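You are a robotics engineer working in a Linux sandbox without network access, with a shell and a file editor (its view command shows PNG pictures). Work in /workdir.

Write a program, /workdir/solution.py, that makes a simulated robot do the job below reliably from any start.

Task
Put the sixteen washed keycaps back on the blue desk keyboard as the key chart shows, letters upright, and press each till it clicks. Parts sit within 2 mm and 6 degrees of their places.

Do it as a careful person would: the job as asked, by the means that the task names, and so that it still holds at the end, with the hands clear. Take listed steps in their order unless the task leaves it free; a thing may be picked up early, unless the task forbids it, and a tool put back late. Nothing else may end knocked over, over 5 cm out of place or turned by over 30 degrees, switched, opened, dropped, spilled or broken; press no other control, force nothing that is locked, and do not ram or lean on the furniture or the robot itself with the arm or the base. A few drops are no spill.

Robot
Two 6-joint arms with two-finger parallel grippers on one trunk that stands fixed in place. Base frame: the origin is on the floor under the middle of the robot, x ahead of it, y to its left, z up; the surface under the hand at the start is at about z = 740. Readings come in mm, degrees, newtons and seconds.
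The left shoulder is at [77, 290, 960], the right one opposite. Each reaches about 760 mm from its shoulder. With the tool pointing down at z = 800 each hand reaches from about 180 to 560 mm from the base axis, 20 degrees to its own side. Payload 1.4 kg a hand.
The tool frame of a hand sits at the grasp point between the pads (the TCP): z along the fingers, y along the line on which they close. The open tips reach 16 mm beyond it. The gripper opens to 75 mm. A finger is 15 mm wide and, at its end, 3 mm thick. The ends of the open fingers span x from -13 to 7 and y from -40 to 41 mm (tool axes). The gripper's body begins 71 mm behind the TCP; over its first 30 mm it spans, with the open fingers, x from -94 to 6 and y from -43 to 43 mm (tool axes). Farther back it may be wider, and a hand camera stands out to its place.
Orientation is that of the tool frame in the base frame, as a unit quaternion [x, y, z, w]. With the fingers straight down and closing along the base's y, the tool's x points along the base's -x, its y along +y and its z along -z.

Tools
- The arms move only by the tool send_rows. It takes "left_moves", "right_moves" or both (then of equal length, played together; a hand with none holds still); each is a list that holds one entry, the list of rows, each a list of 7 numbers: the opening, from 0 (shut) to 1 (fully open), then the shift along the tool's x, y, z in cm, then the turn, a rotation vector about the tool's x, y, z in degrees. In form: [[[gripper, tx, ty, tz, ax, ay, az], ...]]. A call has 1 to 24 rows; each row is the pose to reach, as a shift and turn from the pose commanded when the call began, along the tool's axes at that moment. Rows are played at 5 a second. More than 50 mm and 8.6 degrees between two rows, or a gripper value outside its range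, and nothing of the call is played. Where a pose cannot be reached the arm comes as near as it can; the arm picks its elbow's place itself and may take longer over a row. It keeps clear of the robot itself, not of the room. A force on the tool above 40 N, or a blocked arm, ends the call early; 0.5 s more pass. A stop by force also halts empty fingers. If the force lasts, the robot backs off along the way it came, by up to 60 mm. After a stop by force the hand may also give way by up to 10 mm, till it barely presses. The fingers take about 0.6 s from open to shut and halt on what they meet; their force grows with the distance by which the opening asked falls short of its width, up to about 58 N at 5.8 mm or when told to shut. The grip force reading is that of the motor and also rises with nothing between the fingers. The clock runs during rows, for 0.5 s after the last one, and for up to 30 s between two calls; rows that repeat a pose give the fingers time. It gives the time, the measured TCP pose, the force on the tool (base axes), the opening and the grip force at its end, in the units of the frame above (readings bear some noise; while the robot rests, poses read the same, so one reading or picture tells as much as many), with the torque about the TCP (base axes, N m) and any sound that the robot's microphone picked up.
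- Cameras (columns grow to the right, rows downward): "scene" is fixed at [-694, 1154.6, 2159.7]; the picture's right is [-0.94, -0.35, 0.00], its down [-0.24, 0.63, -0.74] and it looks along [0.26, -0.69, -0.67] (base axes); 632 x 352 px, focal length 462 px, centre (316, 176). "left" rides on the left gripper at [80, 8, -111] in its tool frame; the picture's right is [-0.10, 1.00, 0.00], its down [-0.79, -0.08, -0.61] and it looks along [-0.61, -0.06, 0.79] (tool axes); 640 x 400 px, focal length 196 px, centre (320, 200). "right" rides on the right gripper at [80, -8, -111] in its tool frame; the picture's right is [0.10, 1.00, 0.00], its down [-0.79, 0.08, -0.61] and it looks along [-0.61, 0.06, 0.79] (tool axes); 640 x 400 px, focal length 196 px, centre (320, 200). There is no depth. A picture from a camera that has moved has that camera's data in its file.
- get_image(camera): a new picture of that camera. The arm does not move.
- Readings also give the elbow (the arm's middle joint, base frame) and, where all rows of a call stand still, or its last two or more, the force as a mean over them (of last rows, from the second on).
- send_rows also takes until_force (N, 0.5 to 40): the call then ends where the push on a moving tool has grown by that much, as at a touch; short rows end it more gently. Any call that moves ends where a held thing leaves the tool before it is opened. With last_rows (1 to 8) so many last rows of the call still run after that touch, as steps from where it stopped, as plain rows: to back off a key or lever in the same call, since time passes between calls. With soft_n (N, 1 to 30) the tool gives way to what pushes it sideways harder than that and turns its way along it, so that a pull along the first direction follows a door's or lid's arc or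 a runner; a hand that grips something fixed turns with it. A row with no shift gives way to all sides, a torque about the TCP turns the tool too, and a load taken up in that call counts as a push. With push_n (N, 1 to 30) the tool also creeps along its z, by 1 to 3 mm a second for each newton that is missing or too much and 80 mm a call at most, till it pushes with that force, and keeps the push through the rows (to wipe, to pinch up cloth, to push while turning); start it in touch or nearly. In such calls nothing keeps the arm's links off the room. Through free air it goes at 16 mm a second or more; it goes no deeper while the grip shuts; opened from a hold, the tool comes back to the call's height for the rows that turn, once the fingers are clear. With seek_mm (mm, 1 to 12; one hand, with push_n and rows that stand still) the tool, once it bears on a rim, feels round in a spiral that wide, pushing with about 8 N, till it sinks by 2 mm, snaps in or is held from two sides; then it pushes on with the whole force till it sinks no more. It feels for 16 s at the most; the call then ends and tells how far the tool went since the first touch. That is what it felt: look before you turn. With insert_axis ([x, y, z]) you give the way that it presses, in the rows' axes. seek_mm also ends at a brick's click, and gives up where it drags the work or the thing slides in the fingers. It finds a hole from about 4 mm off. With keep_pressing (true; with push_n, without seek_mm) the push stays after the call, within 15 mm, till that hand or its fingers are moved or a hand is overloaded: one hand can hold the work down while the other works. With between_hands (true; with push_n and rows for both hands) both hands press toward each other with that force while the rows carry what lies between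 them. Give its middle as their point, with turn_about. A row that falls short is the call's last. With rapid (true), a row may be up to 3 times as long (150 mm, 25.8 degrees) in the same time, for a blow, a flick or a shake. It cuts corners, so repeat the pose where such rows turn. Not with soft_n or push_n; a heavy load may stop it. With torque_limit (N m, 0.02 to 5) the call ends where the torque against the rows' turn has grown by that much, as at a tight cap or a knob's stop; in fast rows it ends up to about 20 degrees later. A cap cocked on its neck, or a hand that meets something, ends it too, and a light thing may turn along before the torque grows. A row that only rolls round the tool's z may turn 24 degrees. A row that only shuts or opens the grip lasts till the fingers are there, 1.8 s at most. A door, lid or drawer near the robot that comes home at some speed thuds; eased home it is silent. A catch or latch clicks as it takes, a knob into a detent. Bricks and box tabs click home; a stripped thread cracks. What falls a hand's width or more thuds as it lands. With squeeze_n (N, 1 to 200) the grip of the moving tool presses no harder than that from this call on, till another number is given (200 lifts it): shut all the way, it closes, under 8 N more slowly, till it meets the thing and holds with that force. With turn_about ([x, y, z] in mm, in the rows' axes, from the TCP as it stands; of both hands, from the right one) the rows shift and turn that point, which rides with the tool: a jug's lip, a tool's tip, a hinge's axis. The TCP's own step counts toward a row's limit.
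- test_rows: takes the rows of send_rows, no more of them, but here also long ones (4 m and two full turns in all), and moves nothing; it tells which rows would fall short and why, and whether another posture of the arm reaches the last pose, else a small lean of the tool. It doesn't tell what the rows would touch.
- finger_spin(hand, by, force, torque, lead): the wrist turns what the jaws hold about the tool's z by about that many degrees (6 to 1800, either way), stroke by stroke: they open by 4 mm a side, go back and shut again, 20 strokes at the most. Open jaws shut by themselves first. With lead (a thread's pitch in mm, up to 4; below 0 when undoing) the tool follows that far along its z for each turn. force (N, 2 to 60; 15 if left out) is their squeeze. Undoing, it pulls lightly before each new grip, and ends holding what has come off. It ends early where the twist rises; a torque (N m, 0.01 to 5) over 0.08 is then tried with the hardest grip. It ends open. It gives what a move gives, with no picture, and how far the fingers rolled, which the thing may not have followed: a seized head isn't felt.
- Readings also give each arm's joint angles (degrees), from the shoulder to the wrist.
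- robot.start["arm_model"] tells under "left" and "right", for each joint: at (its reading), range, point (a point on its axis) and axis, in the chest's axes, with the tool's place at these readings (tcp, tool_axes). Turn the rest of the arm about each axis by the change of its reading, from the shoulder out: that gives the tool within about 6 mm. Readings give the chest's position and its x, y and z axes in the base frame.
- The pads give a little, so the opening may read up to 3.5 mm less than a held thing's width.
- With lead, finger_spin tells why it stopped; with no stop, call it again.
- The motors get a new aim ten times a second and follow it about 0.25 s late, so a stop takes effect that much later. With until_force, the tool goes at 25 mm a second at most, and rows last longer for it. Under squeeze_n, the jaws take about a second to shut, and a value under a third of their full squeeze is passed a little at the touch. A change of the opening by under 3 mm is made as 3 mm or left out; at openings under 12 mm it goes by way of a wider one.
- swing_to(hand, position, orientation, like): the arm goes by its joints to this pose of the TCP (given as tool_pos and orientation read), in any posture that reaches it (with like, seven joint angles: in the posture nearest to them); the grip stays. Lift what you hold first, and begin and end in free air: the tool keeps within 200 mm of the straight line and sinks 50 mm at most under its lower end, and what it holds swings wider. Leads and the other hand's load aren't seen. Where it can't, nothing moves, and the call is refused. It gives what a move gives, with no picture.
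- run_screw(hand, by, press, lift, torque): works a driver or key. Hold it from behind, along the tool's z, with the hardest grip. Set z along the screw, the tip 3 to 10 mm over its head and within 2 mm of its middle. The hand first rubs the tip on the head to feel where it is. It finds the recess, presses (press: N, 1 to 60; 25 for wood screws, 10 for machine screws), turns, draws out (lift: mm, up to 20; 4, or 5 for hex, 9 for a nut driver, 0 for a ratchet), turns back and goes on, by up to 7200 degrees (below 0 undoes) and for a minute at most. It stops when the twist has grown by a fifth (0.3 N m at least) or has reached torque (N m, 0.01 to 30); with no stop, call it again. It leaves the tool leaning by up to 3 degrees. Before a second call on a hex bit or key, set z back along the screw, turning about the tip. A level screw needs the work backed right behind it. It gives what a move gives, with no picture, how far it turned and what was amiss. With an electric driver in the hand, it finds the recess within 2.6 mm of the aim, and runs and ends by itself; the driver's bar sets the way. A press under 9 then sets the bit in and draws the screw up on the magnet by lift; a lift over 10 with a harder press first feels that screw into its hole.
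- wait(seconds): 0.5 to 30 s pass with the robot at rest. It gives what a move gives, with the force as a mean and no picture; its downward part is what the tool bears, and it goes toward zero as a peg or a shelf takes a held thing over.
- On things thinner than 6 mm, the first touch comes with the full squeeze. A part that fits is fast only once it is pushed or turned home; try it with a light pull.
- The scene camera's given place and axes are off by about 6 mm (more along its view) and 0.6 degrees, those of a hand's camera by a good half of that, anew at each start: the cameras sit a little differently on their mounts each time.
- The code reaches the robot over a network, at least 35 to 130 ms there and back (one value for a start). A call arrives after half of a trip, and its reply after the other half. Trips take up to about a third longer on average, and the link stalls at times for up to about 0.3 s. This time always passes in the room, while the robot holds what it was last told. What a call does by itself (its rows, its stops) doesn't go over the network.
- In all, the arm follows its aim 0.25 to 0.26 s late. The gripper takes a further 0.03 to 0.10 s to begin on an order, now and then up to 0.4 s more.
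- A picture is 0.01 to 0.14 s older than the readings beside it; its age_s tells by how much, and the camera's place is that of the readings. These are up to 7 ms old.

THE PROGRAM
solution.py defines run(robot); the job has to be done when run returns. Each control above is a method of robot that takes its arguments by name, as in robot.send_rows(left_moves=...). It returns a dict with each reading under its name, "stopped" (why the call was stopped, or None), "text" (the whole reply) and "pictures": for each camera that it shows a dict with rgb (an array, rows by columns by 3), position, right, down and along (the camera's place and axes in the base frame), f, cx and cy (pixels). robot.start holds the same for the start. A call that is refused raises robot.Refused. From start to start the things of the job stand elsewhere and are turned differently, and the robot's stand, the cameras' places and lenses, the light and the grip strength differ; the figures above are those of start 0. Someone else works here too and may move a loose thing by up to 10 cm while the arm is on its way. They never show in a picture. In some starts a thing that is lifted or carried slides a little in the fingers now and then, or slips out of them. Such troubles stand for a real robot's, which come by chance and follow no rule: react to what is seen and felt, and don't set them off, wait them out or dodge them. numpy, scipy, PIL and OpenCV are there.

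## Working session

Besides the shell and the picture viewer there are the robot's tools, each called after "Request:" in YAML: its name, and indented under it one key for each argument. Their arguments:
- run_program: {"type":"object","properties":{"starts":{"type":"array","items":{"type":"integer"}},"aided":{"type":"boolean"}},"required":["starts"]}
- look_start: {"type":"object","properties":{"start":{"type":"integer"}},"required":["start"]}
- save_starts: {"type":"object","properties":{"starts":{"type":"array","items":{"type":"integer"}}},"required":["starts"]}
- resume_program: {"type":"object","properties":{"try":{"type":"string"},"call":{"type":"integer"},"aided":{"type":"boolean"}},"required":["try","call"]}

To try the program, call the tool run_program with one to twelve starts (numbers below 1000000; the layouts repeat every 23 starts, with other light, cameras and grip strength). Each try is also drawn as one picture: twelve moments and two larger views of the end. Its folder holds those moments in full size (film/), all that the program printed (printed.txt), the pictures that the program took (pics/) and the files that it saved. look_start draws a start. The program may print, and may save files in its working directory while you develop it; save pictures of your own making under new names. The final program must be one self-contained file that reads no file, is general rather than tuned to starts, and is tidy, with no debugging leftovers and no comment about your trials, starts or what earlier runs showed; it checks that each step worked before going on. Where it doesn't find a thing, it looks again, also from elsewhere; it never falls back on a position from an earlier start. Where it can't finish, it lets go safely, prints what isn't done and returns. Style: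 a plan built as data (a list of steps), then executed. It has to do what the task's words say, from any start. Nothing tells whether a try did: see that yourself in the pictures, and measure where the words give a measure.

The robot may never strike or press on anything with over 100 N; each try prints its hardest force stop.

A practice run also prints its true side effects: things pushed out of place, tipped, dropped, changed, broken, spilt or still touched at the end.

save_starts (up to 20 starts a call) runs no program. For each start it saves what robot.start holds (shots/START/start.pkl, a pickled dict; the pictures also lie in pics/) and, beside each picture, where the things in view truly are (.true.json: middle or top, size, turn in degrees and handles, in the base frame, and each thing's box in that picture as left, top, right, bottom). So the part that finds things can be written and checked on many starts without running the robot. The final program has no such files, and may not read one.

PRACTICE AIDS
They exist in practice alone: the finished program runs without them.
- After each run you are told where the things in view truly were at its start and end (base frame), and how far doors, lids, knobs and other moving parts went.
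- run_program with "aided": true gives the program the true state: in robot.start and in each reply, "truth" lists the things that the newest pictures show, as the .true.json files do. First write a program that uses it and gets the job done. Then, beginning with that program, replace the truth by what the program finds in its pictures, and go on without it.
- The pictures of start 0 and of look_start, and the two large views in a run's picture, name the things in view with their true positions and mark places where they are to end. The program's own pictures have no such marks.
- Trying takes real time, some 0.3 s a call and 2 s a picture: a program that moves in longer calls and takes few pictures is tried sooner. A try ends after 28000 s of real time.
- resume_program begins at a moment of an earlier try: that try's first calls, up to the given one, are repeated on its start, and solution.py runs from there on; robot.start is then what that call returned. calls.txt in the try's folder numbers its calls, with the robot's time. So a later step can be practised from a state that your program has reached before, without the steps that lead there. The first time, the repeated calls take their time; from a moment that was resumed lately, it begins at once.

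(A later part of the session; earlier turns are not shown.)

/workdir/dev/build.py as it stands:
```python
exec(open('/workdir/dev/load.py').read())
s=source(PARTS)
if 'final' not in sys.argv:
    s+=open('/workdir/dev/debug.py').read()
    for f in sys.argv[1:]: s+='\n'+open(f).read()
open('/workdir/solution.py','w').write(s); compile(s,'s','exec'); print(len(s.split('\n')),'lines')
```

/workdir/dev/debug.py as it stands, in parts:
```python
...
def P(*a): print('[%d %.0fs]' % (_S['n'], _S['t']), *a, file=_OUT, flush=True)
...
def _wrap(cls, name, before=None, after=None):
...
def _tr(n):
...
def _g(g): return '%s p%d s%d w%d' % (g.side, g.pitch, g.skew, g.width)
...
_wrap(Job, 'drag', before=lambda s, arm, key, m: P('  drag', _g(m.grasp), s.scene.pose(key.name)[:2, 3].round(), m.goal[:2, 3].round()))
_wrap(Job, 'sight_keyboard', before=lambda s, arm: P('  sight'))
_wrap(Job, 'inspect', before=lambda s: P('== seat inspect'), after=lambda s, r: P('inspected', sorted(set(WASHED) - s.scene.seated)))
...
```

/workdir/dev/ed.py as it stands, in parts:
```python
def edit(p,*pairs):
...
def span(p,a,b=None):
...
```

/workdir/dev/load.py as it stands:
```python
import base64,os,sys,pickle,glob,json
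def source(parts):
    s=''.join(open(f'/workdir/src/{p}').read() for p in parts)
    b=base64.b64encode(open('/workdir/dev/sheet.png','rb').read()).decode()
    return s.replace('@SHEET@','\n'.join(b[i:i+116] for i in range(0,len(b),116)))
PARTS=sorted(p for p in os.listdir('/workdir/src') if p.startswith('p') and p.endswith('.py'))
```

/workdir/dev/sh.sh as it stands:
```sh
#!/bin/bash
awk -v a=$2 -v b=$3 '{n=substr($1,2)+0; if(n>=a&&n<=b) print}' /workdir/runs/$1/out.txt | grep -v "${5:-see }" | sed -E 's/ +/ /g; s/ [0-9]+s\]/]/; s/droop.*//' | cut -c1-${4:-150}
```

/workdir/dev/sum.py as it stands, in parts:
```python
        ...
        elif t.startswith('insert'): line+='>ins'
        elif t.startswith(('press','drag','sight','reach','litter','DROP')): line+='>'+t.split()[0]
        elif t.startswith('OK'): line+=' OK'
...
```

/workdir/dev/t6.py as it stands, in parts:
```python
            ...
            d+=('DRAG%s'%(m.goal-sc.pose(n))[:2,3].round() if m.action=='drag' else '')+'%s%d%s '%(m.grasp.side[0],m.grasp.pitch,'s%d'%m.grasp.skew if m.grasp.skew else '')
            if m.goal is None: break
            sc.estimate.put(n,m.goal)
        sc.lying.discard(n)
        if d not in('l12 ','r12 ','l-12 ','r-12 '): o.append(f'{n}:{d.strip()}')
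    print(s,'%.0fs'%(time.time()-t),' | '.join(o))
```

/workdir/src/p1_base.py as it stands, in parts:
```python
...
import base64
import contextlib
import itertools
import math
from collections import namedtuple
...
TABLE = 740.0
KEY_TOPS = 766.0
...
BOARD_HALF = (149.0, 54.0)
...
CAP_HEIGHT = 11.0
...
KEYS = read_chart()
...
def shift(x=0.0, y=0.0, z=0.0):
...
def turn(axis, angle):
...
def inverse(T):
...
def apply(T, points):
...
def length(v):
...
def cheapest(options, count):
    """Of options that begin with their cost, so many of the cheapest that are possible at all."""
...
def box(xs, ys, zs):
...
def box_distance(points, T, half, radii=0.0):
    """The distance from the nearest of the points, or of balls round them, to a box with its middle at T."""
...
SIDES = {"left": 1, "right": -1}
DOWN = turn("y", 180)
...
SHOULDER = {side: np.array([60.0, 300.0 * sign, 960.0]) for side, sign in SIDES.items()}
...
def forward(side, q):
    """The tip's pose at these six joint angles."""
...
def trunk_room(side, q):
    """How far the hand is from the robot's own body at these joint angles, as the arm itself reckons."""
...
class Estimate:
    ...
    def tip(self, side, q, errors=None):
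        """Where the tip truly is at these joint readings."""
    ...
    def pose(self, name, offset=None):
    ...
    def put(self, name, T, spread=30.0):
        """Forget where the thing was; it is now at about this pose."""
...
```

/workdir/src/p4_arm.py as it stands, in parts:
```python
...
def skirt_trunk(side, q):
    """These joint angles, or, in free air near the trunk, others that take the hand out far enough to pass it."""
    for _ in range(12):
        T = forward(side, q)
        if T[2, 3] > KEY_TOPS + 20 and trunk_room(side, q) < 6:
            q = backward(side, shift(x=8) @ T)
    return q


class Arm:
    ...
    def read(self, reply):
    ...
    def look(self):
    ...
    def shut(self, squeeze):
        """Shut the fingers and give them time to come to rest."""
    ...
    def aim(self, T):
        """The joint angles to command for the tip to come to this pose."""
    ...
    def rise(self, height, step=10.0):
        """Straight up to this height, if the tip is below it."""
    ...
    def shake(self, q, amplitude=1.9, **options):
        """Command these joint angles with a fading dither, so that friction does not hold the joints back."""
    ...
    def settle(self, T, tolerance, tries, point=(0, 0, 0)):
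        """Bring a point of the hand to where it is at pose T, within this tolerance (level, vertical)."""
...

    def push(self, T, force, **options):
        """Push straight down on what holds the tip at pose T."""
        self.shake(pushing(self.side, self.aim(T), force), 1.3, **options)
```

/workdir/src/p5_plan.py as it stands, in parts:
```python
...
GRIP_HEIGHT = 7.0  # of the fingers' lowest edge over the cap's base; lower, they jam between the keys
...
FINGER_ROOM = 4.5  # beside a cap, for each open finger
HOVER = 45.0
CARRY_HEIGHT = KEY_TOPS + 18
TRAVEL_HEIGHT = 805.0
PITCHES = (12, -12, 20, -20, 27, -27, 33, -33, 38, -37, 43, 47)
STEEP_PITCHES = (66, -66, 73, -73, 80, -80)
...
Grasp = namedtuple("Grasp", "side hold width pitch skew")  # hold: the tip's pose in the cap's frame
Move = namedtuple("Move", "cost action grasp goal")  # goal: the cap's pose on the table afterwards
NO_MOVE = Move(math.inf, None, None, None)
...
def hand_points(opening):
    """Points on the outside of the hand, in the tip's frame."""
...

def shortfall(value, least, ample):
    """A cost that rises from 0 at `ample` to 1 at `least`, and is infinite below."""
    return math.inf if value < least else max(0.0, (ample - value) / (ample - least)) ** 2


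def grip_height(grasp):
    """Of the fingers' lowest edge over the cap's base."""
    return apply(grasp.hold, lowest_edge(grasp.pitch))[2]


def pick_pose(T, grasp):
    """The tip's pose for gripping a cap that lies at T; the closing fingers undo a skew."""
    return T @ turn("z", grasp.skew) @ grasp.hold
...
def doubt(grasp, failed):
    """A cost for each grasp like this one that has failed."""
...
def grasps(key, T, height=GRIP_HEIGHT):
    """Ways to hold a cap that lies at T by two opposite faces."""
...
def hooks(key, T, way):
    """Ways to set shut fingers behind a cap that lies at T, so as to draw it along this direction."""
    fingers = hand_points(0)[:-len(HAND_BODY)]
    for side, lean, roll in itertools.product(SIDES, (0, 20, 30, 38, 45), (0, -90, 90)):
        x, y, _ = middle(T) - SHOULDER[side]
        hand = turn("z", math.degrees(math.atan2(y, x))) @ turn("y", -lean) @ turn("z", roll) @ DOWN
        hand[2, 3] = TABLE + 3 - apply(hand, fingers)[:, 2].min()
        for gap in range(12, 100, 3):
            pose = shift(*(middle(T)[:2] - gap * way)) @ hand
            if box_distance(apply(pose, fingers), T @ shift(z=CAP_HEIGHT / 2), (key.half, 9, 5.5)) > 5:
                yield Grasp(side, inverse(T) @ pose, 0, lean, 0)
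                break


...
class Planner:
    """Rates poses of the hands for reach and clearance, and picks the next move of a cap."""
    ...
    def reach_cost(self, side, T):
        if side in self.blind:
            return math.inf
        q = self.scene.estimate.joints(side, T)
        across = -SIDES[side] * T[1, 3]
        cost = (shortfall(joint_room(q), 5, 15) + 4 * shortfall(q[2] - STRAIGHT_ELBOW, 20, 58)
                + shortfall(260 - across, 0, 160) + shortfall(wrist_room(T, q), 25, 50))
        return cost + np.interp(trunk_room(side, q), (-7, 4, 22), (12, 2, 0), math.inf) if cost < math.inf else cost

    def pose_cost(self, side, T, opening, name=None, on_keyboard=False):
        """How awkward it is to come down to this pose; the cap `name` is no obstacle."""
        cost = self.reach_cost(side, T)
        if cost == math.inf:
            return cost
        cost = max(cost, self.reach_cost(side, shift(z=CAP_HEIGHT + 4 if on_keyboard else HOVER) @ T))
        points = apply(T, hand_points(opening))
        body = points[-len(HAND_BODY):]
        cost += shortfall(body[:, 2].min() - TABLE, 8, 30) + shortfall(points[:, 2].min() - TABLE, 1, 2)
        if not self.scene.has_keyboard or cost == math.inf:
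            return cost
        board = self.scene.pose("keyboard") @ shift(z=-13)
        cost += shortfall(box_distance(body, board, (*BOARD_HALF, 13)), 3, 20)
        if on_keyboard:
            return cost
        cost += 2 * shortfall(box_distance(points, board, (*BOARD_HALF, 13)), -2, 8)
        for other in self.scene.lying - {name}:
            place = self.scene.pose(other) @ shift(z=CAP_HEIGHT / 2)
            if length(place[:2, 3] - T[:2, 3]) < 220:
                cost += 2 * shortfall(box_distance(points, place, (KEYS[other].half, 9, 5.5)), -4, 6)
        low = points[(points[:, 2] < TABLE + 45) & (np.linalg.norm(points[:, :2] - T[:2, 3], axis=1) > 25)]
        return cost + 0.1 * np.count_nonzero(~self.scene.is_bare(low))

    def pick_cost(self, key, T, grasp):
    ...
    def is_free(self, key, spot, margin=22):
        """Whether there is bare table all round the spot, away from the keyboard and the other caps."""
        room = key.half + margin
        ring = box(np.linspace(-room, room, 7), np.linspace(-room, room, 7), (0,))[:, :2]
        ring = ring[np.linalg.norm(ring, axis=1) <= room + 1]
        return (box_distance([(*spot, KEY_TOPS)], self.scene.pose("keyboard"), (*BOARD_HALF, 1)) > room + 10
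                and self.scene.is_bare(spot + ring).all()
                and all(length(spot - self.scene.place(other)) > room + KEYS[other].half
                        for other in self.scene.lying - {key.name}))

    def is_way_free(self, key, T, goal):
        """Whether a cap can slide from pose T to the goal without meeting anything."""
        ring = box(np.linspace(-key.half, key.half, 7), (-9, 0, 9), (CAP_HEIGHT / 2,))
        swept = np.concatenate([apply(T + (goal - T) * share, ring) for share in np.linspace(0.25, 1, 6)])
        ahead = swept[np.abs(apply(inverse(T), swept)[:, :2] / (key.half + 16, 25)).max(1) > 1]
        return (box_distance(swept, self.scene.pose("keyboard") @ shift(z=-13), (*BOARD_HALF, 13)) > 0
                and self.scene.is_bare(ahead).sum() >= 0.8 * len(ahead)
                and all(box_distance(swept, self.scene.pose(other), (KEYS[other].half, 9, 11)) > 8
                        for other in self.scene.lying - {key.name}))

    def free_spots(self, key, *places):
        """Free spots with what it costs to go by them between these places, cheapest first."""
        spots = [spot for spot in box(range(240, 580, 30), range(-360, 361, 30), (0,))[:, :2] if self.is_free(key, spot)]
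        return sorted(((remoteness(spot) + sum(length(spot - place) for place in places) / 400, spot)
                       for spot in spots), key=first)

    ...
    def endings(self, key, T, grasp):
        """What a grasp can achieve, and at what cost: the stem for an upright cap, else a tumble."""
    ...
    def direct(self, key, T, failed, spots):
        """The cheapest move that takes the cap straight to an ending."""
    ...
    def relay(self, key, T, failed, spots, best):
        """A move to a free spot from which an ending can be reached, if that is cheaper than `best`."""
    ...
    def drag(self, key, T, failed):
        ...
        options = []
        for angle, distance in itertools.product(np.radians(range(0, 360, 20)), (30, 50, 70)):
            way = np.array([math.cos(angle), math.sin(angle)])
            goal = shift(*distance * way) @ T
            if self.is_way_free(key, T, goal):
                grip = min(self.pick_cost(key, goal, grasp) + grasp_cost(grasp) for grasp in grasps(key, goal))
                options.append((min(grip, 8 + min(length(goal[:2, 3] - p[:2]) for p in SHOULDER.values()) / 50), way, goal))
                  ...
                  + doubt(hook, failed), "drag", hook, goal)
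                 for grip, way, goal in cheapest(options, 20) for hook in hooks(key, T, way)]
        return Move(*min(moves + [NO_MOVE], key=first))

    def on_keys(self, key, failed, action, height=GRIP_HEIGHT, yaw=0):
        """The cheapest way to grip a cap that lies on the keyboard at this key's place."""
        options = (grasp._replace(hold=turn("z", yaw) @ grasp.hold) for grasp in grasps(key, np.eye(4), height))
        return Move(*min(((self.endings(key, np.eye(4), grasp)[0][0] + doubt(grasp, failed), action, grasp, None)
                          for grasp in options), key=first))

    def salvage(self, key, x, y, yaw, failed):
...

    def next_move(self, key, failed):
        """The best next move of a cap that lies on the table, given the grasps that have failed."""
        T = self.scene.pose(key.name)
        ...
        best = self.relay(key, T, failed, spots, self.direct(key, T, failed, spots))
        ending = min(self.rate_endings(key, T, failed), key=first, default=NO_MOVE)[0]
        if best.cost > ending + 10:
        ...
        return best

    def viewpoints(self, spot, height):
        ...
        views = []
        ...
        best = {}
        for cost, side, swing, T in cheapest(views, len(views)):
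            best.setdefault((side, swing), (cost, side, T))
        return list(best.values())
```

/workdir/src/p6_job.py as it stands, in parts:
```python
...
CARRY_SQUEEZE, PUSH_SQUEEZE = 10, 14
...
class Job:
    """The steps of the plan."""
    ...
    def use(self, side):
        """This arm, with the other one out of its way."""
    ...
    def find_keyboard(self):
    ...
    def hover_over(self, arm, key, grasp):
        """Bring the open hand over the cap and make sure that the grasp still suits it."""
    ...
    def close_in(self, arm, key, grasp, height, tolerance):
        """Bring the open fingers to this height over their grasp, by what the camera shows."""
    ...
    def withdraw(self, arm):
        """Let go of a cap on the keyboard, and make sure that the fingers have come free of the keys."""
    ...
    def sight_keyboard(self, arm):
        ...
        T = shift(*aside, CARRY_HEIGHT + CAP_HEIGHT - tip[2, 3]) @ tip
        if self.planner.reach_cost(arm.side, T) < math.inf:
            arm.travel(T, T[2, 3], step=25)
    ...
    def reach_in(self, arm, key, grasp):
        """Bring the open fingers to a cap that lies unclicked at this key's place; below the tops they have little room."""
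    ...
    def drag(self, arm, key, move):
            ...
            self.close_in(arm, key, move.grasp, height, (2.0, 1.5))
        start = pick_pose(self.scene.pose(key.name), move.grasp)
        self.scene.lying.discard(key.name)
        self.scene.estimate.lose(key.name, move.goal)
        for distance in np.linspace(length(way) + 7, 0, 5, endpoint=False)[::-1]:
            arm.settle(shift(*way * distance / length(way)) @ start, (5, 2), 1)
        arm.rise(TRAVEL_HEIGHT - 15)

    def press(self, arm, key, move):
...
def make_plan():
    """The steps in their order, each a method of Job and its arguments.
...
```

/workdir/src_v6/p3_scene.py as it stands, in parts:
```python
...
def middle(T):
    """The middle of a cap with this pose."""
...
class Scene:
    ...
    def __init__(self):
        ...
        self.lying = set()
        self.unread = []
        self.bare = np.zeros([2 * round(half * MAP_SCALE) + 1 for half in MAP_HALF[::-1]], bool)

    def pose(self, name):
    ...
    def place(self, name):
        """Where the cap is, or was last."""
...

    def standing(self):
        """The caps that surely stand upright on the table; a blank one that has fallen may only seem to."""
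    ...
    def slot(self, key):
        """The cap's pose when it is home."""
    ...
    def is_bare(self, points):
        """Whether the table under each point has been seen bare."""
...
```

```bash
cd /workdir; python3 dev/sum.py 051_start{27,50,39,24,40,41,42,43,44,45} | cut -c1-420
```

```text
===== 051_start27 [900 1818s] done real 1202 missing ['Tab']
Tab@572: r12>put l-27>ins(REACH@603)>put l-27>ins(REACH@624)>put l-33(the hand does not get down to it@660) l-20>ins(REACH@675)>put l-33>ins(REACH@713)>put(SLIP@715)>reach>sight v1(NOREST@753)
inspect@753: v2
Tab@760:>reach(REACH@763)>reach v1(REACH@771)>reach>sight v1(NOREST@808)>reach>sight v1(REACH@829)>reach>sight v1(NOREST@865)(stopped in row 4 (left hand): the arm wa@869)(the arm could not go there@871)(the arm could not go there@872)(the arm could not go there@873)(the arm could not go there@874)(the arm could not go there@875)(the arm could not go there@876)(the arm could not go there@877)>litter v7(no hand can ge
Tab@899:(no hand can get at it@899)(no hand can get at it@899)(no hand can get at it@899)(no hand can get at it@899)(no hand can get at it@899)(no hand can get at it@899) | plain 15
===== 051_start50 [961 2183s] done real 1465 missing ['Space']
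Space@85: r12>ins(SLIP@97) v1
P@258: r12(SLIP@272) v1 l20>ins OK
Space@630:(no hand can get at it@630) v1(no hand can get at it@633) v1(no hand can get at it@636) v1(no hand can get at it@639) v1(no hand can get at it@642) v1(no hand can get at it@645)
Tab@645: r12>put l-27>ins(REACH@694)>put l-27>ins(REACH@726)>put l-27>ins(REACH@752)>put l-27>ins(REACH@773)>put l-33>ins(REACH@796)>put l-33>ins>sight(REACH@823)>put
inspect@832: v2
Space@839:(no hand can get at it@839) v1(no hand can get at it@842) v1(no hand can get at it@845) v1(no hand can get at it@848) v1(no hand can get at it@851) v1(no hand can get at it@854) v1(no hand can get at it@857) v1(no hand can get at it@860) v1(no hand can get at it@863) v1(no hand can get at it@866) v1(no hand can get at it@869) v1(no hand can get at it@872)
Tab@872: l-33>ins(REACH@886)>put l-33>ins>sight OK
inspect@934: v3
Space@944:(no hand can get at it@944) v1(no hand can get at it@947) v1(no hand can get at it@950) v1(no hand can get at it@953) v1(no hand can get at it@956) v1(no hand can get at it@959) | plain 13
===== 051_start39 [1205 2821s] done real 1762 missing []
W@397: l43(FORCE@405) r43s-28>put r33>ins OK
Space@565:>drag>drag>drag>drag>drag>drag>drag>drag>drag>drag v21 r-12>ins OK
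R@830:>drag(ROOM@833)>drag>drag v2(ROOM@859)>drag>drag>drag v2(ROOM@906)>drag(ROOM@909)>drag(gone)>litter>reach v18(the fingers have missed it@1000)
7@1001:>drag>drag v4 l47s-28(ROOM@1072)>drag v1 l43>put r27>ins OK(stopped in row 9 (right hand): the held @1145)
inspect@1146: v5
inspect@1188: | plain 13
===== 051_start24 [760 1767s] done real 1085 missing []
Space@272:>drag v4 r12>ins OK
Tab@337: r-12>put l12(AWAY@370) v2 l20>ins OK
inspect@742: v4
inspect@759: | plain 14
===== 051_start40 [609 1390s] done real 883 missing []
Back@115: r-12(gone) v1
Back@415: r-12(gone) v1 r-12(gone) v1 l-12>put r-12>ins OK
inspect@596: v3
inspect@608: | plain 15
===== 051_start41 [710 1649s] done real 1060 missing []
W@144: l20>ins(NOCLICK@199)>put l-12>ins OK
Tab@480: r12>put l-12(mv) l-12>ins OK
inspect@699: v3
inspect@709: | plain 14
===== 051_start42 [591 1323s] done real 856 missing []
C@268: l-12>ins(SLIP@281)>reach>ins v1 OK
D@474: l27>put l12(AWAY@509) v1 l20>ins OK
inspect@581: v3
inspect@590: | plain 14
===== 051_start43 [606 1346s] done real 877 missing []
Space@327:>drag v1 l20>ins OK
inspect@595: v3
inspect@605: | plain 15
===== 051_start44 [719 1625s] done real 999 missing []
W@225: r20>ins(SLIP@245)>reach>reach>ins v9 OK
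R@312: r-20>ins(SLIP@326) v1 r12>ins OK
inspect@706: v3
inspect@718: | plain 14
===== 051_start45 [697 1576s] done real 981 missing []
Space@84: l-12(AWAY@97) v1 l20>ins OK
Back@148: r12>ins>sight OK
Tab@372: l33>ins>sight OK
Enter@400: r43>put r12(AWAY@430) v1 r-12(AWAY@446) v1 r20>ins OK
C@634: r43s-14>put l12>ins OK
inspect@682: v4
inspect@696: | plain 11
```

```bash
cd /workdir; bash dev/sh.sh 051_start50 92 101 200 "settle\|see " | head; bash dev/sh.sh 051_start50 630 637 200 "settle" | head -8;  echo; bash dev/sh.sh 051_start39 565 830 150 "settle\|see \|lost\|move" | head -40 | cut -c1-120; python3 dev/m.py 0.8 3 - 051_start50:101 051_start50:633 051_start39:570 051_start39:640 051_start39:833 051_start39:1001
```

```text
[95] shut 14.1
[95] feel h 7.81 est 7.39
[95] grip 14.1 [ 0.62 -0.02 -0.81 -0.11 -0.08 -0. ]
[96] insert
[97] ! ['stopped in row 10 (right hand): the held thing left the tool; the commanded pose is now the measured one']
[97] lost Space [ -6. -40. 14.]
[97] X line_up Trouble it slipped from the fingers
[98] anchor True
[101] view right [313. -14. 840.] 49 True lying 16 unread 18 ([362.0, -27.0, 749.0], -137.0, 132, [738.0, 759.0])
[101] move 10.6 carry right p47 s0 w18 ([421.0, -95.0, 795.0], 67)
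[630] == seat Space inf
[630] move inf None None stem
[630] X make_move Trouble no hand can get at it
[633] see keyboard 34 True tip change [-0.91 1.67 -0.22] 0.10 deg
[633] see Space 4 True tip change [0.91 2.37 0.08] 0.20 deg
[633] view right [361. -8. 840.] 44 True lying 2 unread 26 
[633] move inf None None stem
[633] X make_move Trouble no hand can get at it

[565] == seat 7 12
[565] == seat Space inf
[565] drag right p38 s0 w0 [ 651. -198.] [ 646. -169.]
[584] view right [ 493. -174. 840.] 103 True lying 2 unread 19 ([656.0, -197.0, 745.0], 127.0, 0, [740.0, 751.0])
[587] view right [ 502. -189. 820.] 101 True lying 3 unread 19 ([656.0, -197.0, 745.0], 127.0, 0, [740.0, 751.0])
[587] drag right p38 s0 w0 [ 659. -196.] [ 624. -256.]
[605] view right [ 502. -238. 840.] 94 True lying 3 unread 17 ([626.0, -235.0, 745.0], 123.0, 0, [740.0, 751.0])
[605] drag right p30 s0 w0 [ 630. -233.] [ 621. -282.]
[623] view right [ 500. -258. 840.] 92 True lying 3 unread 17 ([610.0, -260.0, 745.0], 116.0, 0, [740.0, 751.0])
[623] drag right p20 s0 w0 [ 614. -258.] [ 626. -327.]
[642] view right [ 505. -349. 840.] -93 False lying 2 unread 19 ([603.0, -277.0, 745.0], 108.0, 0, [740.0, 751.0])
[645] view right [ 520. -315. 820.] -88 True lying 3 unread 18 ([603.0, -277.0, 745.0], 108.0, 0, [740.0, 751.0])
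[645] drag right p20 s0 w0 [ 608. -274.] [ 613. -244.]
[665] view right [ 491. -228. 840.] 96 True lying 2 unread 20 
[668] view right [ 500. -200. 820.] 99 True lying 2 unread 20 ([614.0, -270.0, 745.0], 113.0, 0, [740.0, 751.0])
[671] view right [ 470. -272. 880.] 90 False lying 2 unread 21 
[674] view right [ 480. -272. 880.] 90 True lying 2 unread 21 
[677] view right [ 441. -134. 880.] 110 True lying 2 unread 21 
[680] view right [ 414. -101. 880.] 115 True lying 2 unread 21 
[684] view right [ 496. -284. 830.] -84 True lying 2 unread 21 ([614.0, -270.0, 745.0], 113.0, 0, [740.0, 751.0])
[687] view right [ 509. -255. 810.] -81 True lying 2 unread 21 ([614.0, -270.0, 745.0], 113.0, 0, [740.0, 751.0])
[690] view right [ 470. -328. 870.] -90 True lying 3 unread 20 ([614.0, -270.0, 745.0], 113.0, 0, [740.0, 751.0])
[690] drag right p30 s0 w0 [ 618. -267.] [ 623. -237.]
[709] view right [ 501. -223. 840.] 96 True lying 3 unread 21 
[709] drag right p30 s0 w0 [ 632. -259.] [ 620. -328.]
[731] view right [ 499. -350. 840.] -93 False lying 3 unread 21 ([611.0, -289.0, 745.0], 114.0, 0, [740.0, 751.0])
[731] drag right p20 s0 w0 [ 614. -287.] [ 626. -355.]
[749] view right [ 504. -372. 840.] -96 False lying 2 unread 22 ([604.0, -307.0, 745.0], 108.0, 0, [740.0, 751.0])
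[752] view right [ 518. -337. 820.] -91 False lying 3 unread 21 ([604.0, -307.0, 745.0], 108.0, 0, [740.0, 751.0])
[752] drag right p30 s0 w0 [ 608. -303.] [ 573. -364.]
[772] view right [ 480. -380. 840.] -97 False lying 3 unread 20 ([578.0, -328.0, 745.0], 88.0, 0, [740.0, 751.0])
[772] drag right p20 s0 w0 [ 579. -328.] [ 509. -328.]
[799] view right [ 507. -356. 840.] -94 False lying 3 unread 20 ([511.0, -330.0, 745.0], 96.0, 0, [740.0, 751.0])
[799] pick Space right p-12 s0 w18 [ 515. -329. 740.] 96 tilt 0
[811] shut 14.3
[811] feel h 7.37 est 6.25
[811] grip 14.3 [ 0.18 0.07 -0.37 0.43 0.18 -0. ]
[812] insert
[815] load [0. 0.] 14.3
[819] load [0. 0.] 14.3
```

View /workdir/v/a.png

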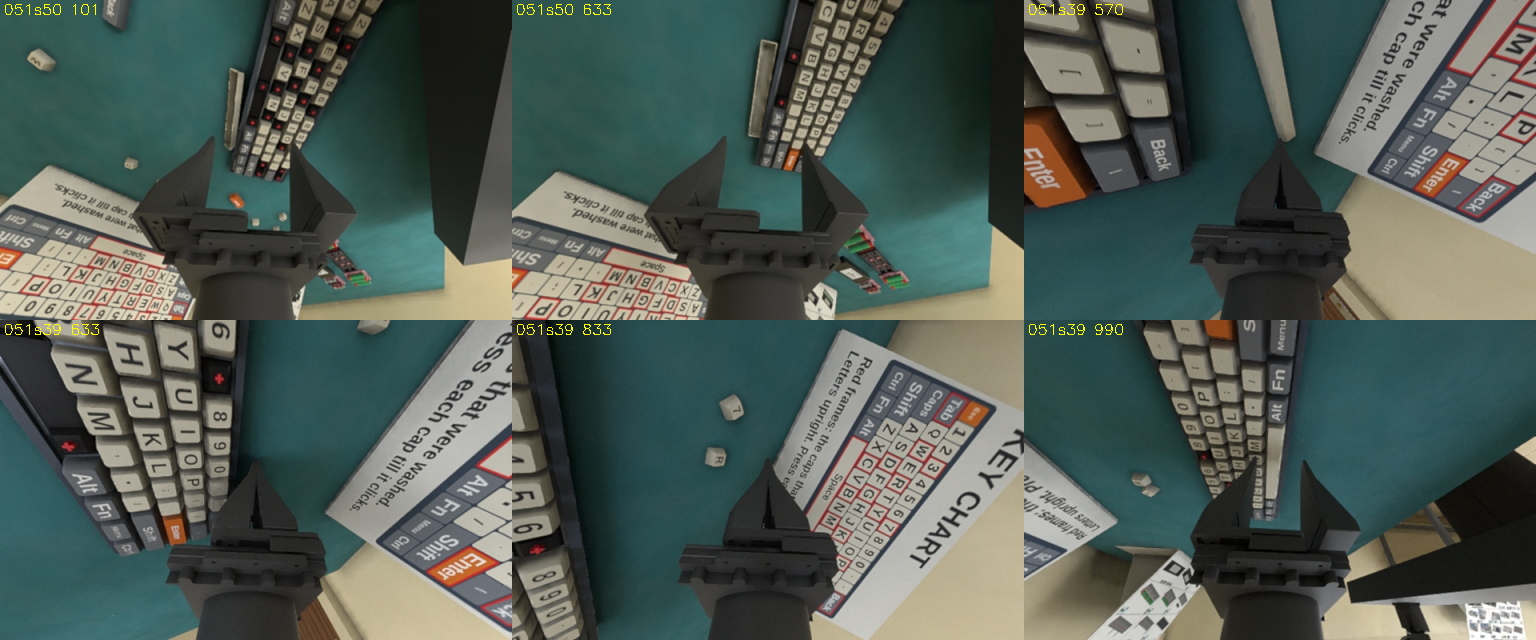

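```bash
cd /workdir; bash dev/sh.sh 051_start27 864 874 260 "see " | head -24; cat > dev/x9.py <<'E'
def _run(robot):
    job=Job(robot); sc=job.scene
    for step,*a in make_plan()[:6]: step(job,*a)
    def tr(n): return _tr(n)
    for i,name in enumerate(['Space','W','R','Y','P','D','G','K','C','B','Back','Enter']):
        if name not in sc.lying: continue
        key=KEYS[name]; T=sc.pose(name); _S['step']=name
        lean=(0,20,45,33)[i%4]; force=(4,4,4,2,2,2,7,7,7,4,4,4)[i]; best=[]
        for side,roll,ang in itertools.product(SIDES,(0,90,-90),range(0,360,45)):
            x,y,_=middle(T)-SHOULDER[side]
            hand=turn('z',math.degrees(math.atan2(y,x)))@turn('y',-lean)@turn('z',roll)@DOWN
            f=apply(hand,hand_points(0)[:6]); low=f[f[:,2]<f[:,2].min()+0.1].mean(0)
            hand[:3,3]=middle(T)+(0,0,5.5)-low
            g=Grasp(side,inverse(T)@hand,0,lean,0); way=np.array([math.cos(math.radians(ang)),math.sin(math.radians(ang))])*40; goal=shift(*way)@T
            if job.planner.is_way_free(key,T,goal): best.append((job.planner.pick_cost(key,T,g)+job.planner.pick_cost(key,goal,g)+0.3*np.random.rand(),g,way,roll))
        if not cheapest(best,1): continue
        _,g,way,roll=min(best,key=first); arm=job.use(g.side)
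        try:
            job.hover_over(arm,key,g); job.close_in(arm,key,g,4,(1.5,1.5)); t0=tr(name)
            start=pick_pose(sc.pose(name),g)
            for s in np.linspace(0,1,5):
                arm.push(shift(*way*s)@start,force); 
            d=arm.tip()[:3,3]-start[:3,3]
            arm.shake(arm.aim(shift(z=12)@arm.tip()),1.2); arm.rise(800); arm.look(); t1=tr(name)
            P('RESULT',name,'lean',lean,'roll',roll,'F',force,'way',way.round(),'tip',d.round(1),'cap',t0 and t1 and ((np.array(t1[0])-t0[0]).round(),round(t1[1]-t0[1]),t1[2]))
            sc.lying.discard(name)
        except Trouble as e: P('RESULT',name,e); arm.rise(800)
E
python3 dev/build.py dev/x9.py
```

```text
[864] ! ["left hand out of reach, approached as far as the arm can: row 1 (row 1: the arm would meet the robot's body; short by 4.0 mm and 0.0 degrees)"]
[864] settle False [4.72 3.23 1.08] 
[865] X line_up Trouble the hand does not come to rest over the stem
[866] anchor True
[867] ! ["left hand out of reach, approached as far as the arm can: row 1 (row 1: the arm would meet the robot's body; short by 9.0 mm and 0.0 degrees)"]
[868] anchor True
[869] ! ["stopped in row 4 (left hand): the arm was blocked (arm near the robot's body); the commanded pose is now the measured one"]
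[869] X view Trouble stopped in row 4 (left hand): the arm was blocked (arm near the robot's body); the commanded pose is now the measured one
[870] anchor True
[871] ! ["left hand out of reach, approached as far as the arm can: row 1 (row 1: the arm would meet the robot's body; short by 12.0 mm and 0.0 degrees)"]
[871] X park Trouble the arm could not go there
[871] anchor False
[872] ! ["left hand out of reach, approached as far as the arm can: row 5 (row 5: the arm can't take that pose from this posture; short by 26.0 mm and 3.0 degrees)"]
[872] X view Trouble the arm could not go there
[873] ! ["left hand out of reach, approached as far as the arm can: row 1 (row 1: the arm can't take that pose from this posture; short by 13.0 mm and 5.0 degrees)"]
[873] X view Trouble the arm could not go there
[874] ! ["left hand out of reach, approached as far as the arm can: row 1 (row 1: the arm can't take that pose from this posture; short by 17.0 mm and 0.0 degrees)"]
[874] X park Trouble the arm could not go there
2110 lines
```

Request:
run_program:
  starts: [21]
  aided: true

```text
start 21: the program ran to its end; ended at 588 s after 266 calls; force stops 0; side effects: none; picture: runs/052_start21/film.png
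truly, at the start (base frame, mm): blue desk keyboard middle [304.0, 34.0, 753.0], turned -103.0 degrees; three keycap middle [416.0, -197.0, 745.0], turned 142.0 degrees; seven keycap middle [476.0, 117.0, 745.0], turned -103.0 degrees; back keycap middle [353.0, -396.0, 745.0], turned -150.0 degrees; letter w keycap middle [547.0, -302.0, 745.0], turned 116.0 degrees; letter r keycap middle [376.0, -185.0, 745.0], turned 36.0 degrees; letter y keycap middle [633.0, -93.0, 745.0], turned 112.0 degrees; letter p keycap middle [249.0, -361.0, 745.0], turned -77.0 degrees; letter d keycap middle [567.0, -121.0, 745.0], turned 176.0 degrees; letter g keycap middle [437.0, -341.0, 745.0], turned 99.0 degrees; letter k keycap middle [586.0, -170.0, 745.0], turned 147.0 degrees; enter keycap middle [344.0, -235.0, 745.0], turned -5.0 degrees; letter c keycap middle [516.0, -8.0, 745.0], turned 2.0 degrees; letter b keycap middle [447.0, -260.0, 745.0], turned -13.0 degrees; letter m keycap middle [497.0, 51.0, 745.0], turned 64.0 degrees; space bar middle [479.0, -87.0, 745.0], turned -53.0 degrees
truly, at the end (base frame, mm): blue desk keyboard middle [304.0, 34.0, 753.0], turned -103.0 degrees; three keycap middle [416.0, -197.0, 745.0], turned 142.0 degrees; seven keycap middle [476.0, 117.0, 745.0], turned -103.0 degrees; back keycap middle [356.0, -396.0, 745.0], turned -151.0 degrees; tab keycap middle [517.0, -379.0, 745.0], turned -53.0 degrees; letter w keycap middle [547.0, -303.0, 745.0], turned 116.0 degrees; letter r keycap middle [376.0, -185.0, 745.0], turned 36.0 degrees; letter g keycap middle [438.0, -341.0, 745.0], turned 99.0 degrees; enter keycap middle [346.0, -235.0, 745.0], turned -5.0 degrees; letter c keycap middle [516.0, -8.0, 745.0], turned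 2.0 degrees; letter b keycap middle [447.0, -260.0, 745.0], turned -13.0 degrees; letter m keycap middle [497.0, 51.0, 745.0], turned 64.0 degrees; space bar middle [466.0, -94.0, 748.0], turned -54.0 degrees; green lithium cell middle [408.0, 360.0, 754.0], turned 180.0 degrees; lower battery shell middle [410.0, 530.0, 746.0], turned -90.0 degrees; green lithium cell middle [408.0, 310.0, 754.0], turned 180.0 degrees
```

```bash
cd /workdir; d=$(ls -d runs/*_start21 | tail -1); grep -E "RESULT|Error|Trace" $d/out.txt | cut -c1-170; grep " push " $d/out.txt | head -15 | cut -c1-110
```

```text
[129 237s] RESULT Space lean 0 roll 90 F 4 way [-40.   0.] tip [-46.5  -2.2 -11.1] cap (array([-13.,  -7.,   3.]), -1, 104)
[144 279s] RESULT W lean 20 roll -90 F 4 way [-28. -28.] tip [-36.8 -28.2 -11.9] cap (array([ 0., -1.,  0.]), 0, 0)
[158 315s] RESULT R lean 45 roll 0 F 4 way [-28.  28.] tip [-41.1  20.3 -10.4] cap (array([0., 0., 0.]), 0, 0)
[172 351s] RESULT Y lean 33 roll 90 F 2 way [-28.  28.] tip [-34.7  24.7 -12.7] cap (array([0., 2., 0.]), 0, 0)
[185 384s] RESULT P lean 0 roll 90 F 2 way [28. 28.] tip [26.5 29.8 -0.9] cap (array([1., 0., 0.]), 2, 0)
[200 423s] RESULT D lean 20 roll -90 F 2 way [-40.   0.] tip [-47.3  -4.9 -11. ] cap (array([0., 0., 0.]), 0, 0)
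[213 456s] RESULT G lean 45 roll 0 F 7 way [ 0. 40.] tip [-16.8  25.1 -11.1] cap (array([1., 0., 0.]), 0, 0)
[226 489s] RESULT K lean 33 roll 0 F 7 way [-28. -28.] tip [-31.1 -25.3 -11.5] cap (array([0., 0., 0.]), 0, 0)
[240 524s] RESULT B lean 20 roll 0 F 4 way [ -0. -40.] tip [-10.8 -40.3  -8.8] cap (array([0., 0., 0.]), 0, 0)
[253 556s] RESULT Back lean 45 roll 0 F 4 way [28. 28.] tip [ 8.5  5.6 -0.7] cap (array([3., 0., 0.]), -1, 0)
[266 588s] RESULT Enter lean 33 roll 0 F 4 way [ 28. -28.] tip [ 1.5 -3.9 -0.4] cap (array([2., 0., 0.]), 0, 0)
[122 219s]     push 4 off [-3.13 -1.05 -1.43] F [1.4, 1.4, 3.5] open 0.0 False
[123 222s]     push 4 off [ 5.09  0.48 -1.31] F [2.5, 0.7, 2.4] open 0.0 False
[124 226s]     push 4 off [ 8.15 -0.9  -0.82] F [4.8, 1.2, 1.2] open 0.0 False
[125 229s]     push 4 off [ -7.93  -2.94 -11.26] F [-1.9, -1.2, 0.9] open 0.0 False
[126 232s]     push 4 off [ -6.54  -2.25 -11.06] F [1.5, 0.7, -0.2] open 0.0 False
[137 260s]     push 4 off [-5.85 -1.22 -2.04] F [0.0, -0.1, 4.7] open 0.0 False
[138 264s]     push 4 off [ 0.64  3.53 -2.43] F [-0.6, 1.9, 2.6] open 0.0 False
[139 267s]     push 4 off [ 0.47  5.99 -2.03] F [-2.0, 1.2, 2.6] open 0.0 False
[140 270s]     push 4 off [ -9.7   -0.66 -12.08] F [-0.6, 0.3, 0.2] open 0.0 False
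[141 274s]     push 4 off [ -8.51   0.11 -11.94] F [-0.8, 0.9, -0.6] open 0.0 False
[151 296s]     push 4 off [-2.81 -2.74 -0.09] F [-3.0, -1.0, 7.8] open 0.0 False
[152 300s]     push 4 off [ 1.68 -7.08  0.05] F [0.4, -0.8, 3.1] open 0.0 False
[153 303s]     push 4 off [-12.76  -7.13 -10.26] F [-0.5, -1.2, 0.4] open 0.0 False
[154 306s]     push 4 off [-14.22  -7.36 -10.5 ] F [-0.4, -0.8, -0.7] open 0.0 False
[155 310s]     push 4 off [-12.79  -7.94 -10.42] F [0.4, 1.2, -0.6] open 0.0 False
```

```bash
cd /workdir; bash dev/sh.sh 051_start27 874 900 200 "see " | head -22; python3 - <<'E'
exec(open('/workdir/dev/load.py').read()); exec(source(PARTS))
L=pickle.load(open('runs/051_start27/log.pkl','rb'))
for e in L:
    if e['k']=='look' and 858<e['n']<900: print(e['n'],e['side'],e['tip'][:3,3].round(),e['q'].round(),round(trunk_room(e['side'],e['q'])),forward(e['side'],e['q'])[:3,3].round())
E
sed -n 866,873p runs/051_start27/calls.txt | cut -c1-200
```

```text
[874] ! ["left hand out of reach, approached as far as the arm can: row 1 (row 1: the arm can't take that pose from this posture; short by 17.0 mm and 0.0 degrees)"]
[874] X park Trouble the arm could not go there
[875] ! ["left hand out of reach, approached as far as the arm can: row 1 (row 1: the arm can't take that pose from this posture; short by 19.0 mm and 4.0 degrees)"]
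[875] X view Trouble the arm could not go there
[876] ! ["left hand out of reach, approached as far as the arm can: row 2 (row 2: the arm can't take that pose from this posture; short by 10.0 mm and 6.0 degrees)"]
[876] X view Trouble the arm could not go there
[877] ! ["left hand out of reach, approached as far as the arm can: row 18 (row 18: the arm would meet the robot's body; short by 25.0 mm and 1.0 degrees)"]
[877] X park Trouble the arm could not go there
[878] anchor True
[881] view left [328. 103. 900.] 5 False lying 0 unread 18 ([163.0, -22.0, 762.0], 53.0, 0, [756.0, 767.0])
[884] view left [201. -87. 860.] -70 False lying 0 unread 18 ([163.0, -22.0, 762.0], 53.0, 0, [756.0, 767.0])
[887] view left [287. -23. 860.] -55 False lying 0 unread 18 ([163.0, -22.0, 762.0], 53.0, 0, [756.0, 767.0])
[890] view left [372. 43. 860.] -40 False lying 0 unread 18 ([163.0, -22.0, 762.0], 53.0, 0, [756.0, 767.0])
[893] view left [216. -72. 860.] -25 True lying 0 unread 18 ([163.0, -22.0, 762.0], 53.0, 0, [756.0, 767.0])
[896] view left [237. 37. 860.] -97 True lying 0 unread 18 ([163.0, -22.0, 762.0], 53.0, 0, [756.0, 767.0])
[899] view left [310. 116. 860.] -78 True lying 0 unread 18 ([163.0, -22.0, 762.0], 53.0, 0, [756.0, 767.0])
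[899] litter [-116. 38. -145.] ([-128.0, 19.0, 762.0], 0, 1)
[899] X make_move Trouble no hand can get at it
[899] X make_move Trouble no hand can get at it
[899] X make_move Trouble no hand can get at it
[899] X make_move Trouble no hand can get at it
[899] X make_move Trouble no hand can get at it
861 left [161. -60. 793.] [ 51.  37. 110.  35.  56.  88.] 2 [177. -62. 799.]
865 left [156. -64. 782.] [ 51.  39. 111.  32.  56.  89.] -2 [172. -66. 789.]
881 left [329. 102. 904.] [29. 25. 87. 68. 88. 35.] 180 [345. 106. 906.]
884 left [200. -87. 865.] [67. 46. 62. 72. 89. -2.] 37 [217. -85. 870.]
887 left [285. -23. 854.] [53. 45. 67. 70. 89. -2.] 121 [301. -19. 858.]
890 left [374.  40. 866.] [37. 46. 62. 71. 89. -2.] 203 [390.  45. 868.]
893 left [215. -69. 856.] [60. 43. 70. 69. 88. 36.] 58 [232. -67. 861.]
896 left [234.  37. 859.] [ 58.  24.  99.  59.  89. -38.] 64 [250.  39. 862.]
899 left [306. 114. 858.] [ 39.  24. 100.  58.  89. -38.] 138 [322. 118. 859.]
866 1774.8 s swing_to
867 1775.6 s send_rows
868 1776.4 s swing_to
869 1777.7 s send_rows
870 1778.5 s swing_to
871 1779.2 s send_rows
872 1781.0 s send_rows
873 1781.9 s send_rows
```

```bash
cd /workdir; cat > /tmp/e4.py <<'E'
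exec(open('/workdir/dev/ed.py').read())
edit('p1_base.py','import contextlib\n','import contextlib\nimport copy\n')
edit('p3_scene.py',
'''        self.unread = []
''','''        self.unread = []
        self.drawn = np.zeros(2)  # how far the hands have drawn the keyboard
''',
'''    def standing(self):''','''    def solid(self, name):
        """A box round the keyboard or a cap: the pose of its middle and its half sizes."""
        if name == "keyboard":
            return self.pose(name) @ shift(z=(TABLE - KEY_TOPS) / 2), np.array([*BOARD_HALF, (KEY_TOPS - TABLE) / 2])
        return self.pose(name) @ shift(z=CAP_HEIGHT / 2), np.array([KEYS[name].half, 9, CAP_HEIGHT / 2])

    def standing(self):''')
edit('p4_arm.py','trunk_room(side, q) < 6','trunk_room(side, q) < 15',
'''    def push(self, T''','''    def slide(self, way):
        """Move level by this much in short steps, against whatever the fingers take along."""
        start = self.tip()
        for share in np.linspace(0.2, 1, 5):
            self.settle(shift(*way * share) @ start, (5, 2), 1)

    def push(self, T''')
edit('p5_plan.py',
'''PITCHES = (12,''','''HANDLE = KEYS["H"]  # the key by which the keyboard is drawn aside
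MOST_DRAWN = 40.0
BARRED = 50.0  # the cost of going just beyond a limit
PITCHES = (12,''',
'''# goal: the cap's pose on the table afterwards''','''# goal: the pose on the table afterwards''',
span('p5_plan.py','def shortfall','def grip_height'),
'''def shortfall(value, least, ample):
    """A cost that rises from 0 at `ample` to 1 at `least`; a little below that it is barred, then infinite."""
    share = max(0.0, (ample - value) / (ample - least))
    return share ** 2 if share <= 1 else BARRED * share if share < 1.25 else math.inf


def ways(step, distances):
    """Shifts over the table, in directions so many degrees apart."""
    return [distance * turn("z", angle)[:2, 0] for angle in range(0, 360, step) for distance in distances]


''',
'''        return cost + np.interp(trunk_room(side, q), (-7, 4, 22), (12, 2, 0), math.inf) if cost < math.inf else cost
''','''        return cost + 6 * shortfall(trunk_room(side, q), 1, 20) if cost < math.inf else cost
''',
span('p5_plan.py','''        board = self.scene.pose("keyboard") @ shift(z=-13)''','        low = points['),
'''        board = self.scene.solid("keyboard")
        cost += shortfall(box_distance(body, *board), 3, 20)
        if on_keyboard:
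            return cost
        cost += 2 * shortfall(box_distance(points, *board), -2, 8)
        for other in self.scene.lying - {name}:
            if length(self.scene.place(other) - T[:2, 3]) < 220:
                cost += 2 * shortfall(box_distance(points, *self.scene.solid(other)), -4, 6)
''',
'''box_distance([(*spot, KEY_TOPS)], self.scene.pose("keyboard"), (*BOARD_HALF, 1)) > room + 10''',
'''box_distance([(*spot, TABLE)], *self.scene.solid("keyboard")) > room + 10''',
span('p5_plan.py','    def is_way_free','    def free_spots'),
'''    def is_way_free(self, name, way):
        """Whether the keyboard or a cap can slide this way without meeting anything."""
        T, half = self.scene.solid(name)
        points = apply(T, box(np.linspace(-1, 1, 15), np.linspace(-1, 1, 5), (-1, 1)) * half)
        swept = np.concatenate([points + (*way * share, 0) for share in np.linspace(0.25, 1, 6)])
        ahead = swept[(np.abs(apply(inverse(T), swept)) > half + 16).any(1)]
        others = [self.scene.solid(other) for other in {"keyboard", *self.scene.lying} - {name}]
        return (self.scene.is_bare(ahead).sum() >= 0.8 * len(ahead)
                and all(box_distance(swept, *other) > min(6, box_distance(points, *other) - 1) for other in others))

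''',
'''        for angle, distance in itertools.product(np.radians(range(0, 360, 20)), (30, 50, 70)):
            way = np.array([math.cos(angle), math.sin(angle)])
            goal = shift(*distance * way) @ T
            if self.is_way_free(key, T, goal):
''','''        for way in ways(20, (30, 50, 70)):
            if self.is_way_free(key.name, way):
                goal = shift(*way) @ T
''',
'''for hook in hooks(key, T, way)]''','''for hook in hooks(key, T, way / length(way))]''',
'''    def on_keys(self, key, failed, action, height=GRIP_HEIGHT, yaw=0):
        """The cheapest way to grip a cap that lies on the keyboard at this key's place."""
        options = (grasp._replace(hold=turn("z", yaw) @ grasp.hold) for grasp in grasps(key, np.eye(4), height))
        return Move(*min(((self.endings(key, np.eye(4), grasp)[0][0] + doubt(grasp, failed), action, grasp, None)
                          for grasp in options), key=first))
''','''    def grip_on_keys(self, key, failed, action, height=GRIP_HEIGHT, yaw=0):
        """The cheapest way to grip a cap that lies on the keyboard at this key's place."""
        options = (grasp._replace(hold=turn("z", yaw) @ grasp.hold) for grasp in grasps(key, np.eye(4), height))
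        return Move(*min(((self.endings(key, np.eye(4), grasp)[0][0] + doubt(grasp, failed), action, grasp, None)
                          for grasp in options), key=first))

    def or_make_room(self, plan, *arguments):
        """The move that this method plans, unless that gets much cheaper with the keyboard drawn a little aside."""
        best = plan(self, *arguments)
        if best.cost < 8:
            return best
        grip = self.grip_on_keys(HANDLE, [], "draw_keyboard")
        for way in ways(30, (22, 36)):
            if length(self.scene.drawn + way) < MOST_DRAWN and self.is_way_free("keyboard", way):
                goal, trial = shift(*way) @ self.scene.pose("keyboard"), copy.deepcopy(self)
                trial.scene.estimate.put("keyboard", goal)
                cost = 3 + length(way) / 30 + grip.cost + plan(trial, *arguments).cost
                best = min(best, grip._replace(cost=cost, goal=goal), key=first)
        return best

    def on_keys(self, *arguments):
        return self.or_make_room(Planner.grip_on_keys, *arguments)
''',
span('p5_plan.py','    def next_move','        ending = min('),
'''    def grip_on_table(self, key, failed):
        """The cheapest move that begins with a grip on a cap that lies on the table."""
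        T = self.scene.pose(key.name)
        spots = self.free_spots(key, T[:2, 3], self.scene.slot(key)[:2, 3])
        return self.relay(key, T, failed, spots, self.direct(key, T, failed, spots))

    def next_move(self, key, failed):
        """The best next move of a cap that lies on the table, given the grasps that have failed."""
        T = self.scene.pose(key.name)
        best = self.or_make_room(Planner.grip_on_table, key, failed)
''',
'''        for cost, side, swing, T in cheapest(views, len(views)):
            best.setdefault((side, swing), (cost, side, T))
''','''        for cost, side, swing, T in sorted(views, key=first):
            if cost < BARRED:
                best.setdefault((side, swing), (cost, side, T))
''')
edit('p6_job.py',
'''self.planner.reach_cost(arm.side, T) < math.inf''','''self.planner.reach_cost(arm.side, T) < BARRED''',
'''        start = pick_pose(self.scene.pose(key.name), move.grasp)
''','',
'''        for distance in np.linspace(length(way) + 7, 0, 5, endpoint=False)[::-1]:
            arm.settle(shift(*way * distance / length(way)) @ start, (5, 2), 1)
        arm.rise(TRAVEL_HEIGHT - 15)
''','''        arm.slide(way * (1 + HOOK_GAP / length(way)))
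        arm.rise(TRAVEL_HEIGHT - 15)

    def draw_keyboard(self, arm, _, move):
        """Grip a key in its middle and draw the keyboard over the table."""
        scene = self.scene
        way = (move.goal - scene.pose("keyboard"))[:2, 3]
        self.reach_in(arm, HANDLE, move.grasp)
        before = scene.pose("keyboard")
        arm.shut(PUSH_SQUEEZE)
        scene.estimate.put("keyboard", shift(*way) @ before)
        scene.drawn += way
        arm.slide(way)
        self.withdraw(arm)
        self.find_keyboard()
        scene.drawn += (scene.pose("keyboard") - before)[:2, 3] - way
''')
edit('p5_plan.py','''HOVER = 45.0''','''HOOK_GAP = 6.0  # between a cap and the shut fingers that come down behind it
HOVER = 45.0''','(key.half, 9, 5.5)) > 5:','(key.half, 9, 5.5)) > HOOK_GAP - 1:')
s=open('/workdir/dev/debug.py').read()
s=s.replace("_wrap(Job, 'sight_keyboard'","_wrap(Job, 'draw_keyboard', before=lambda s, arm, key, m: P('  draw', _g(m.grasp), (m.goal - s.scene.pose('keyboard'))[:2, 3].round(), _tr('keyboard')), after=lambda s, r, *a: P('  drawn', s.scene.drawn, _tr('keyboard')))\n_wrap(Job, 'sight_keyboard'")
open('/workdir/dev/debug.py','w').write(s)
s=open('/workdir/dev/sum.py').read().replace("('press','drag',","('press','draw ','drag',"); open('/workdir/dev/sum.py','w').write(s)
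s=open('/workdir/dev/t6.py').read().replace("            if m.goal is None: break\n","            if m.goal is None: break\n            if m.action=='draw_keyboard': w=(m.goal-sc.pose('keyboard'))[:2,3]; d+='DRAW%s '%w.round(); sc.drawn+=w; sc.estimate.put('keyboard',m.goal); continue\n").replace("if d not in('l12 ','r12 ','l-12 ','r-12 ')","if 'DRA' in d or 's' in d or 'FAIL' in d or '4' in d"); open('/workdir/dev/t6.py','w').write(s)
E
python3 /tmp/e4.py; python3 dev/build.py; time python3 dev/t6.py | cut -c1-200
```

```text
2140 lines
0 7s M:r47 l12
1 5s 
2 4s K:r43s14 r12
3 4s 
4 9s Tab:l-12 DRAW[ 31. -18.] r-12 | 7:r43 r12
5 7s Tab:r43 l12 | C:l43s-14 l12
6 5s R:l43 l-12
7 4s 
8 10s Tab:r47 l-12 | Y:l43s28 l-12 | D:l43 l12 | C:l43s14 l12
9 5s 
10 6s W:l47 r12
11 4s 7:r43 l12
12 3s 
13 4s P:l47 l12 | K:l43 r12
14 4s 3:r43 l12
15 4s 
16 14s W:r43 | R:r43s14 r-12 | 7:DRAG[-54.  45.]r45 l47 r20
17 3s 
18 4s 
19 3s 
20 5s Space:DRAG[-66. -24.]l30 l12
21 3s Y:r43 l-12
22 3s Enter:r43 r12 | C:r47 l12
real	1m59.976s
user	1m59.297s
sys	0m0.134s
```

```bash
cd /workdir; for a in "45 90 97" "45 422 430" "45 438 446" "42 500 509" "24 362 370"; do set -- $a; echo "-- $1"; bash dev/sh.sh 051_start$1 $2 $3 110 "see key" | tail -7; done; python3 dev/m.py 1.6 4 170,60,470,260 051_start45:93 051_start45:97 051_start45:426 051_start45:430 051_start45:442 051_start45:446 051_start42:505 051_start42:509
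```

```text
-- 45
[90] settle True [ 0.9 -0.62 1.62] 
[91] see Space 4 True tip change [-0.02 0.03 -0.02] 0.05 deg
[92] settle True [-0.77 0.24 0.85] 
[95] shut 13.3
[95] feel h 9.57 est 8.37
[95] grip 13.3 None
[97] X pick Trouble it got away from the fingers
-- 45
[424] see Enter 4 True tip change [ 0.18 0.45 -0.03] 0.11 deg
[425] settle True [-0.04 0.29 0.32] 
[426] see Enter 4 True tip change [-0.11 0.17 0.39] 0.01 deg
[428] shut 13.9
[428] feel h 8.25 est 7.81
[428] grip 13.9 None
[430] X pick Trouble it got away from the fingers
-- 45
[439] settle True [ 0.04 0.04 -0.39] 
[440] see Enter 4 True tip change [-0.16 -0.19 -0.04] 0.05 deg
[441] settle True [ 0.36 -0.56 0.53] 
[444] shut 13.9
[444] feel h 8.25 est 7.85
[444] grip 13.9 None
[446] X pick Trouble it got away from the fingers
-- 42
[500] see D 4 True tip change [-0.06 -0.07 0.01] 0.02 deg
[504] settle True [ 0.2 -0.14 -0.22] 
[505] see D 4 True tip change [ 0.05 0.1 -0.04] 0.04 deg
[507] shut 13.2
[507] feel h 9.79 est 9.59
[507] grip 13.2 None
[509] X pick Trouble it got away from the fingers
-- 24
[365] settle True [ 0.38 -0.48 0.35] 
[368] shut 0.0
[368] grip 0.0 None
[370] X pick Trouble it got away from the fingers
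```

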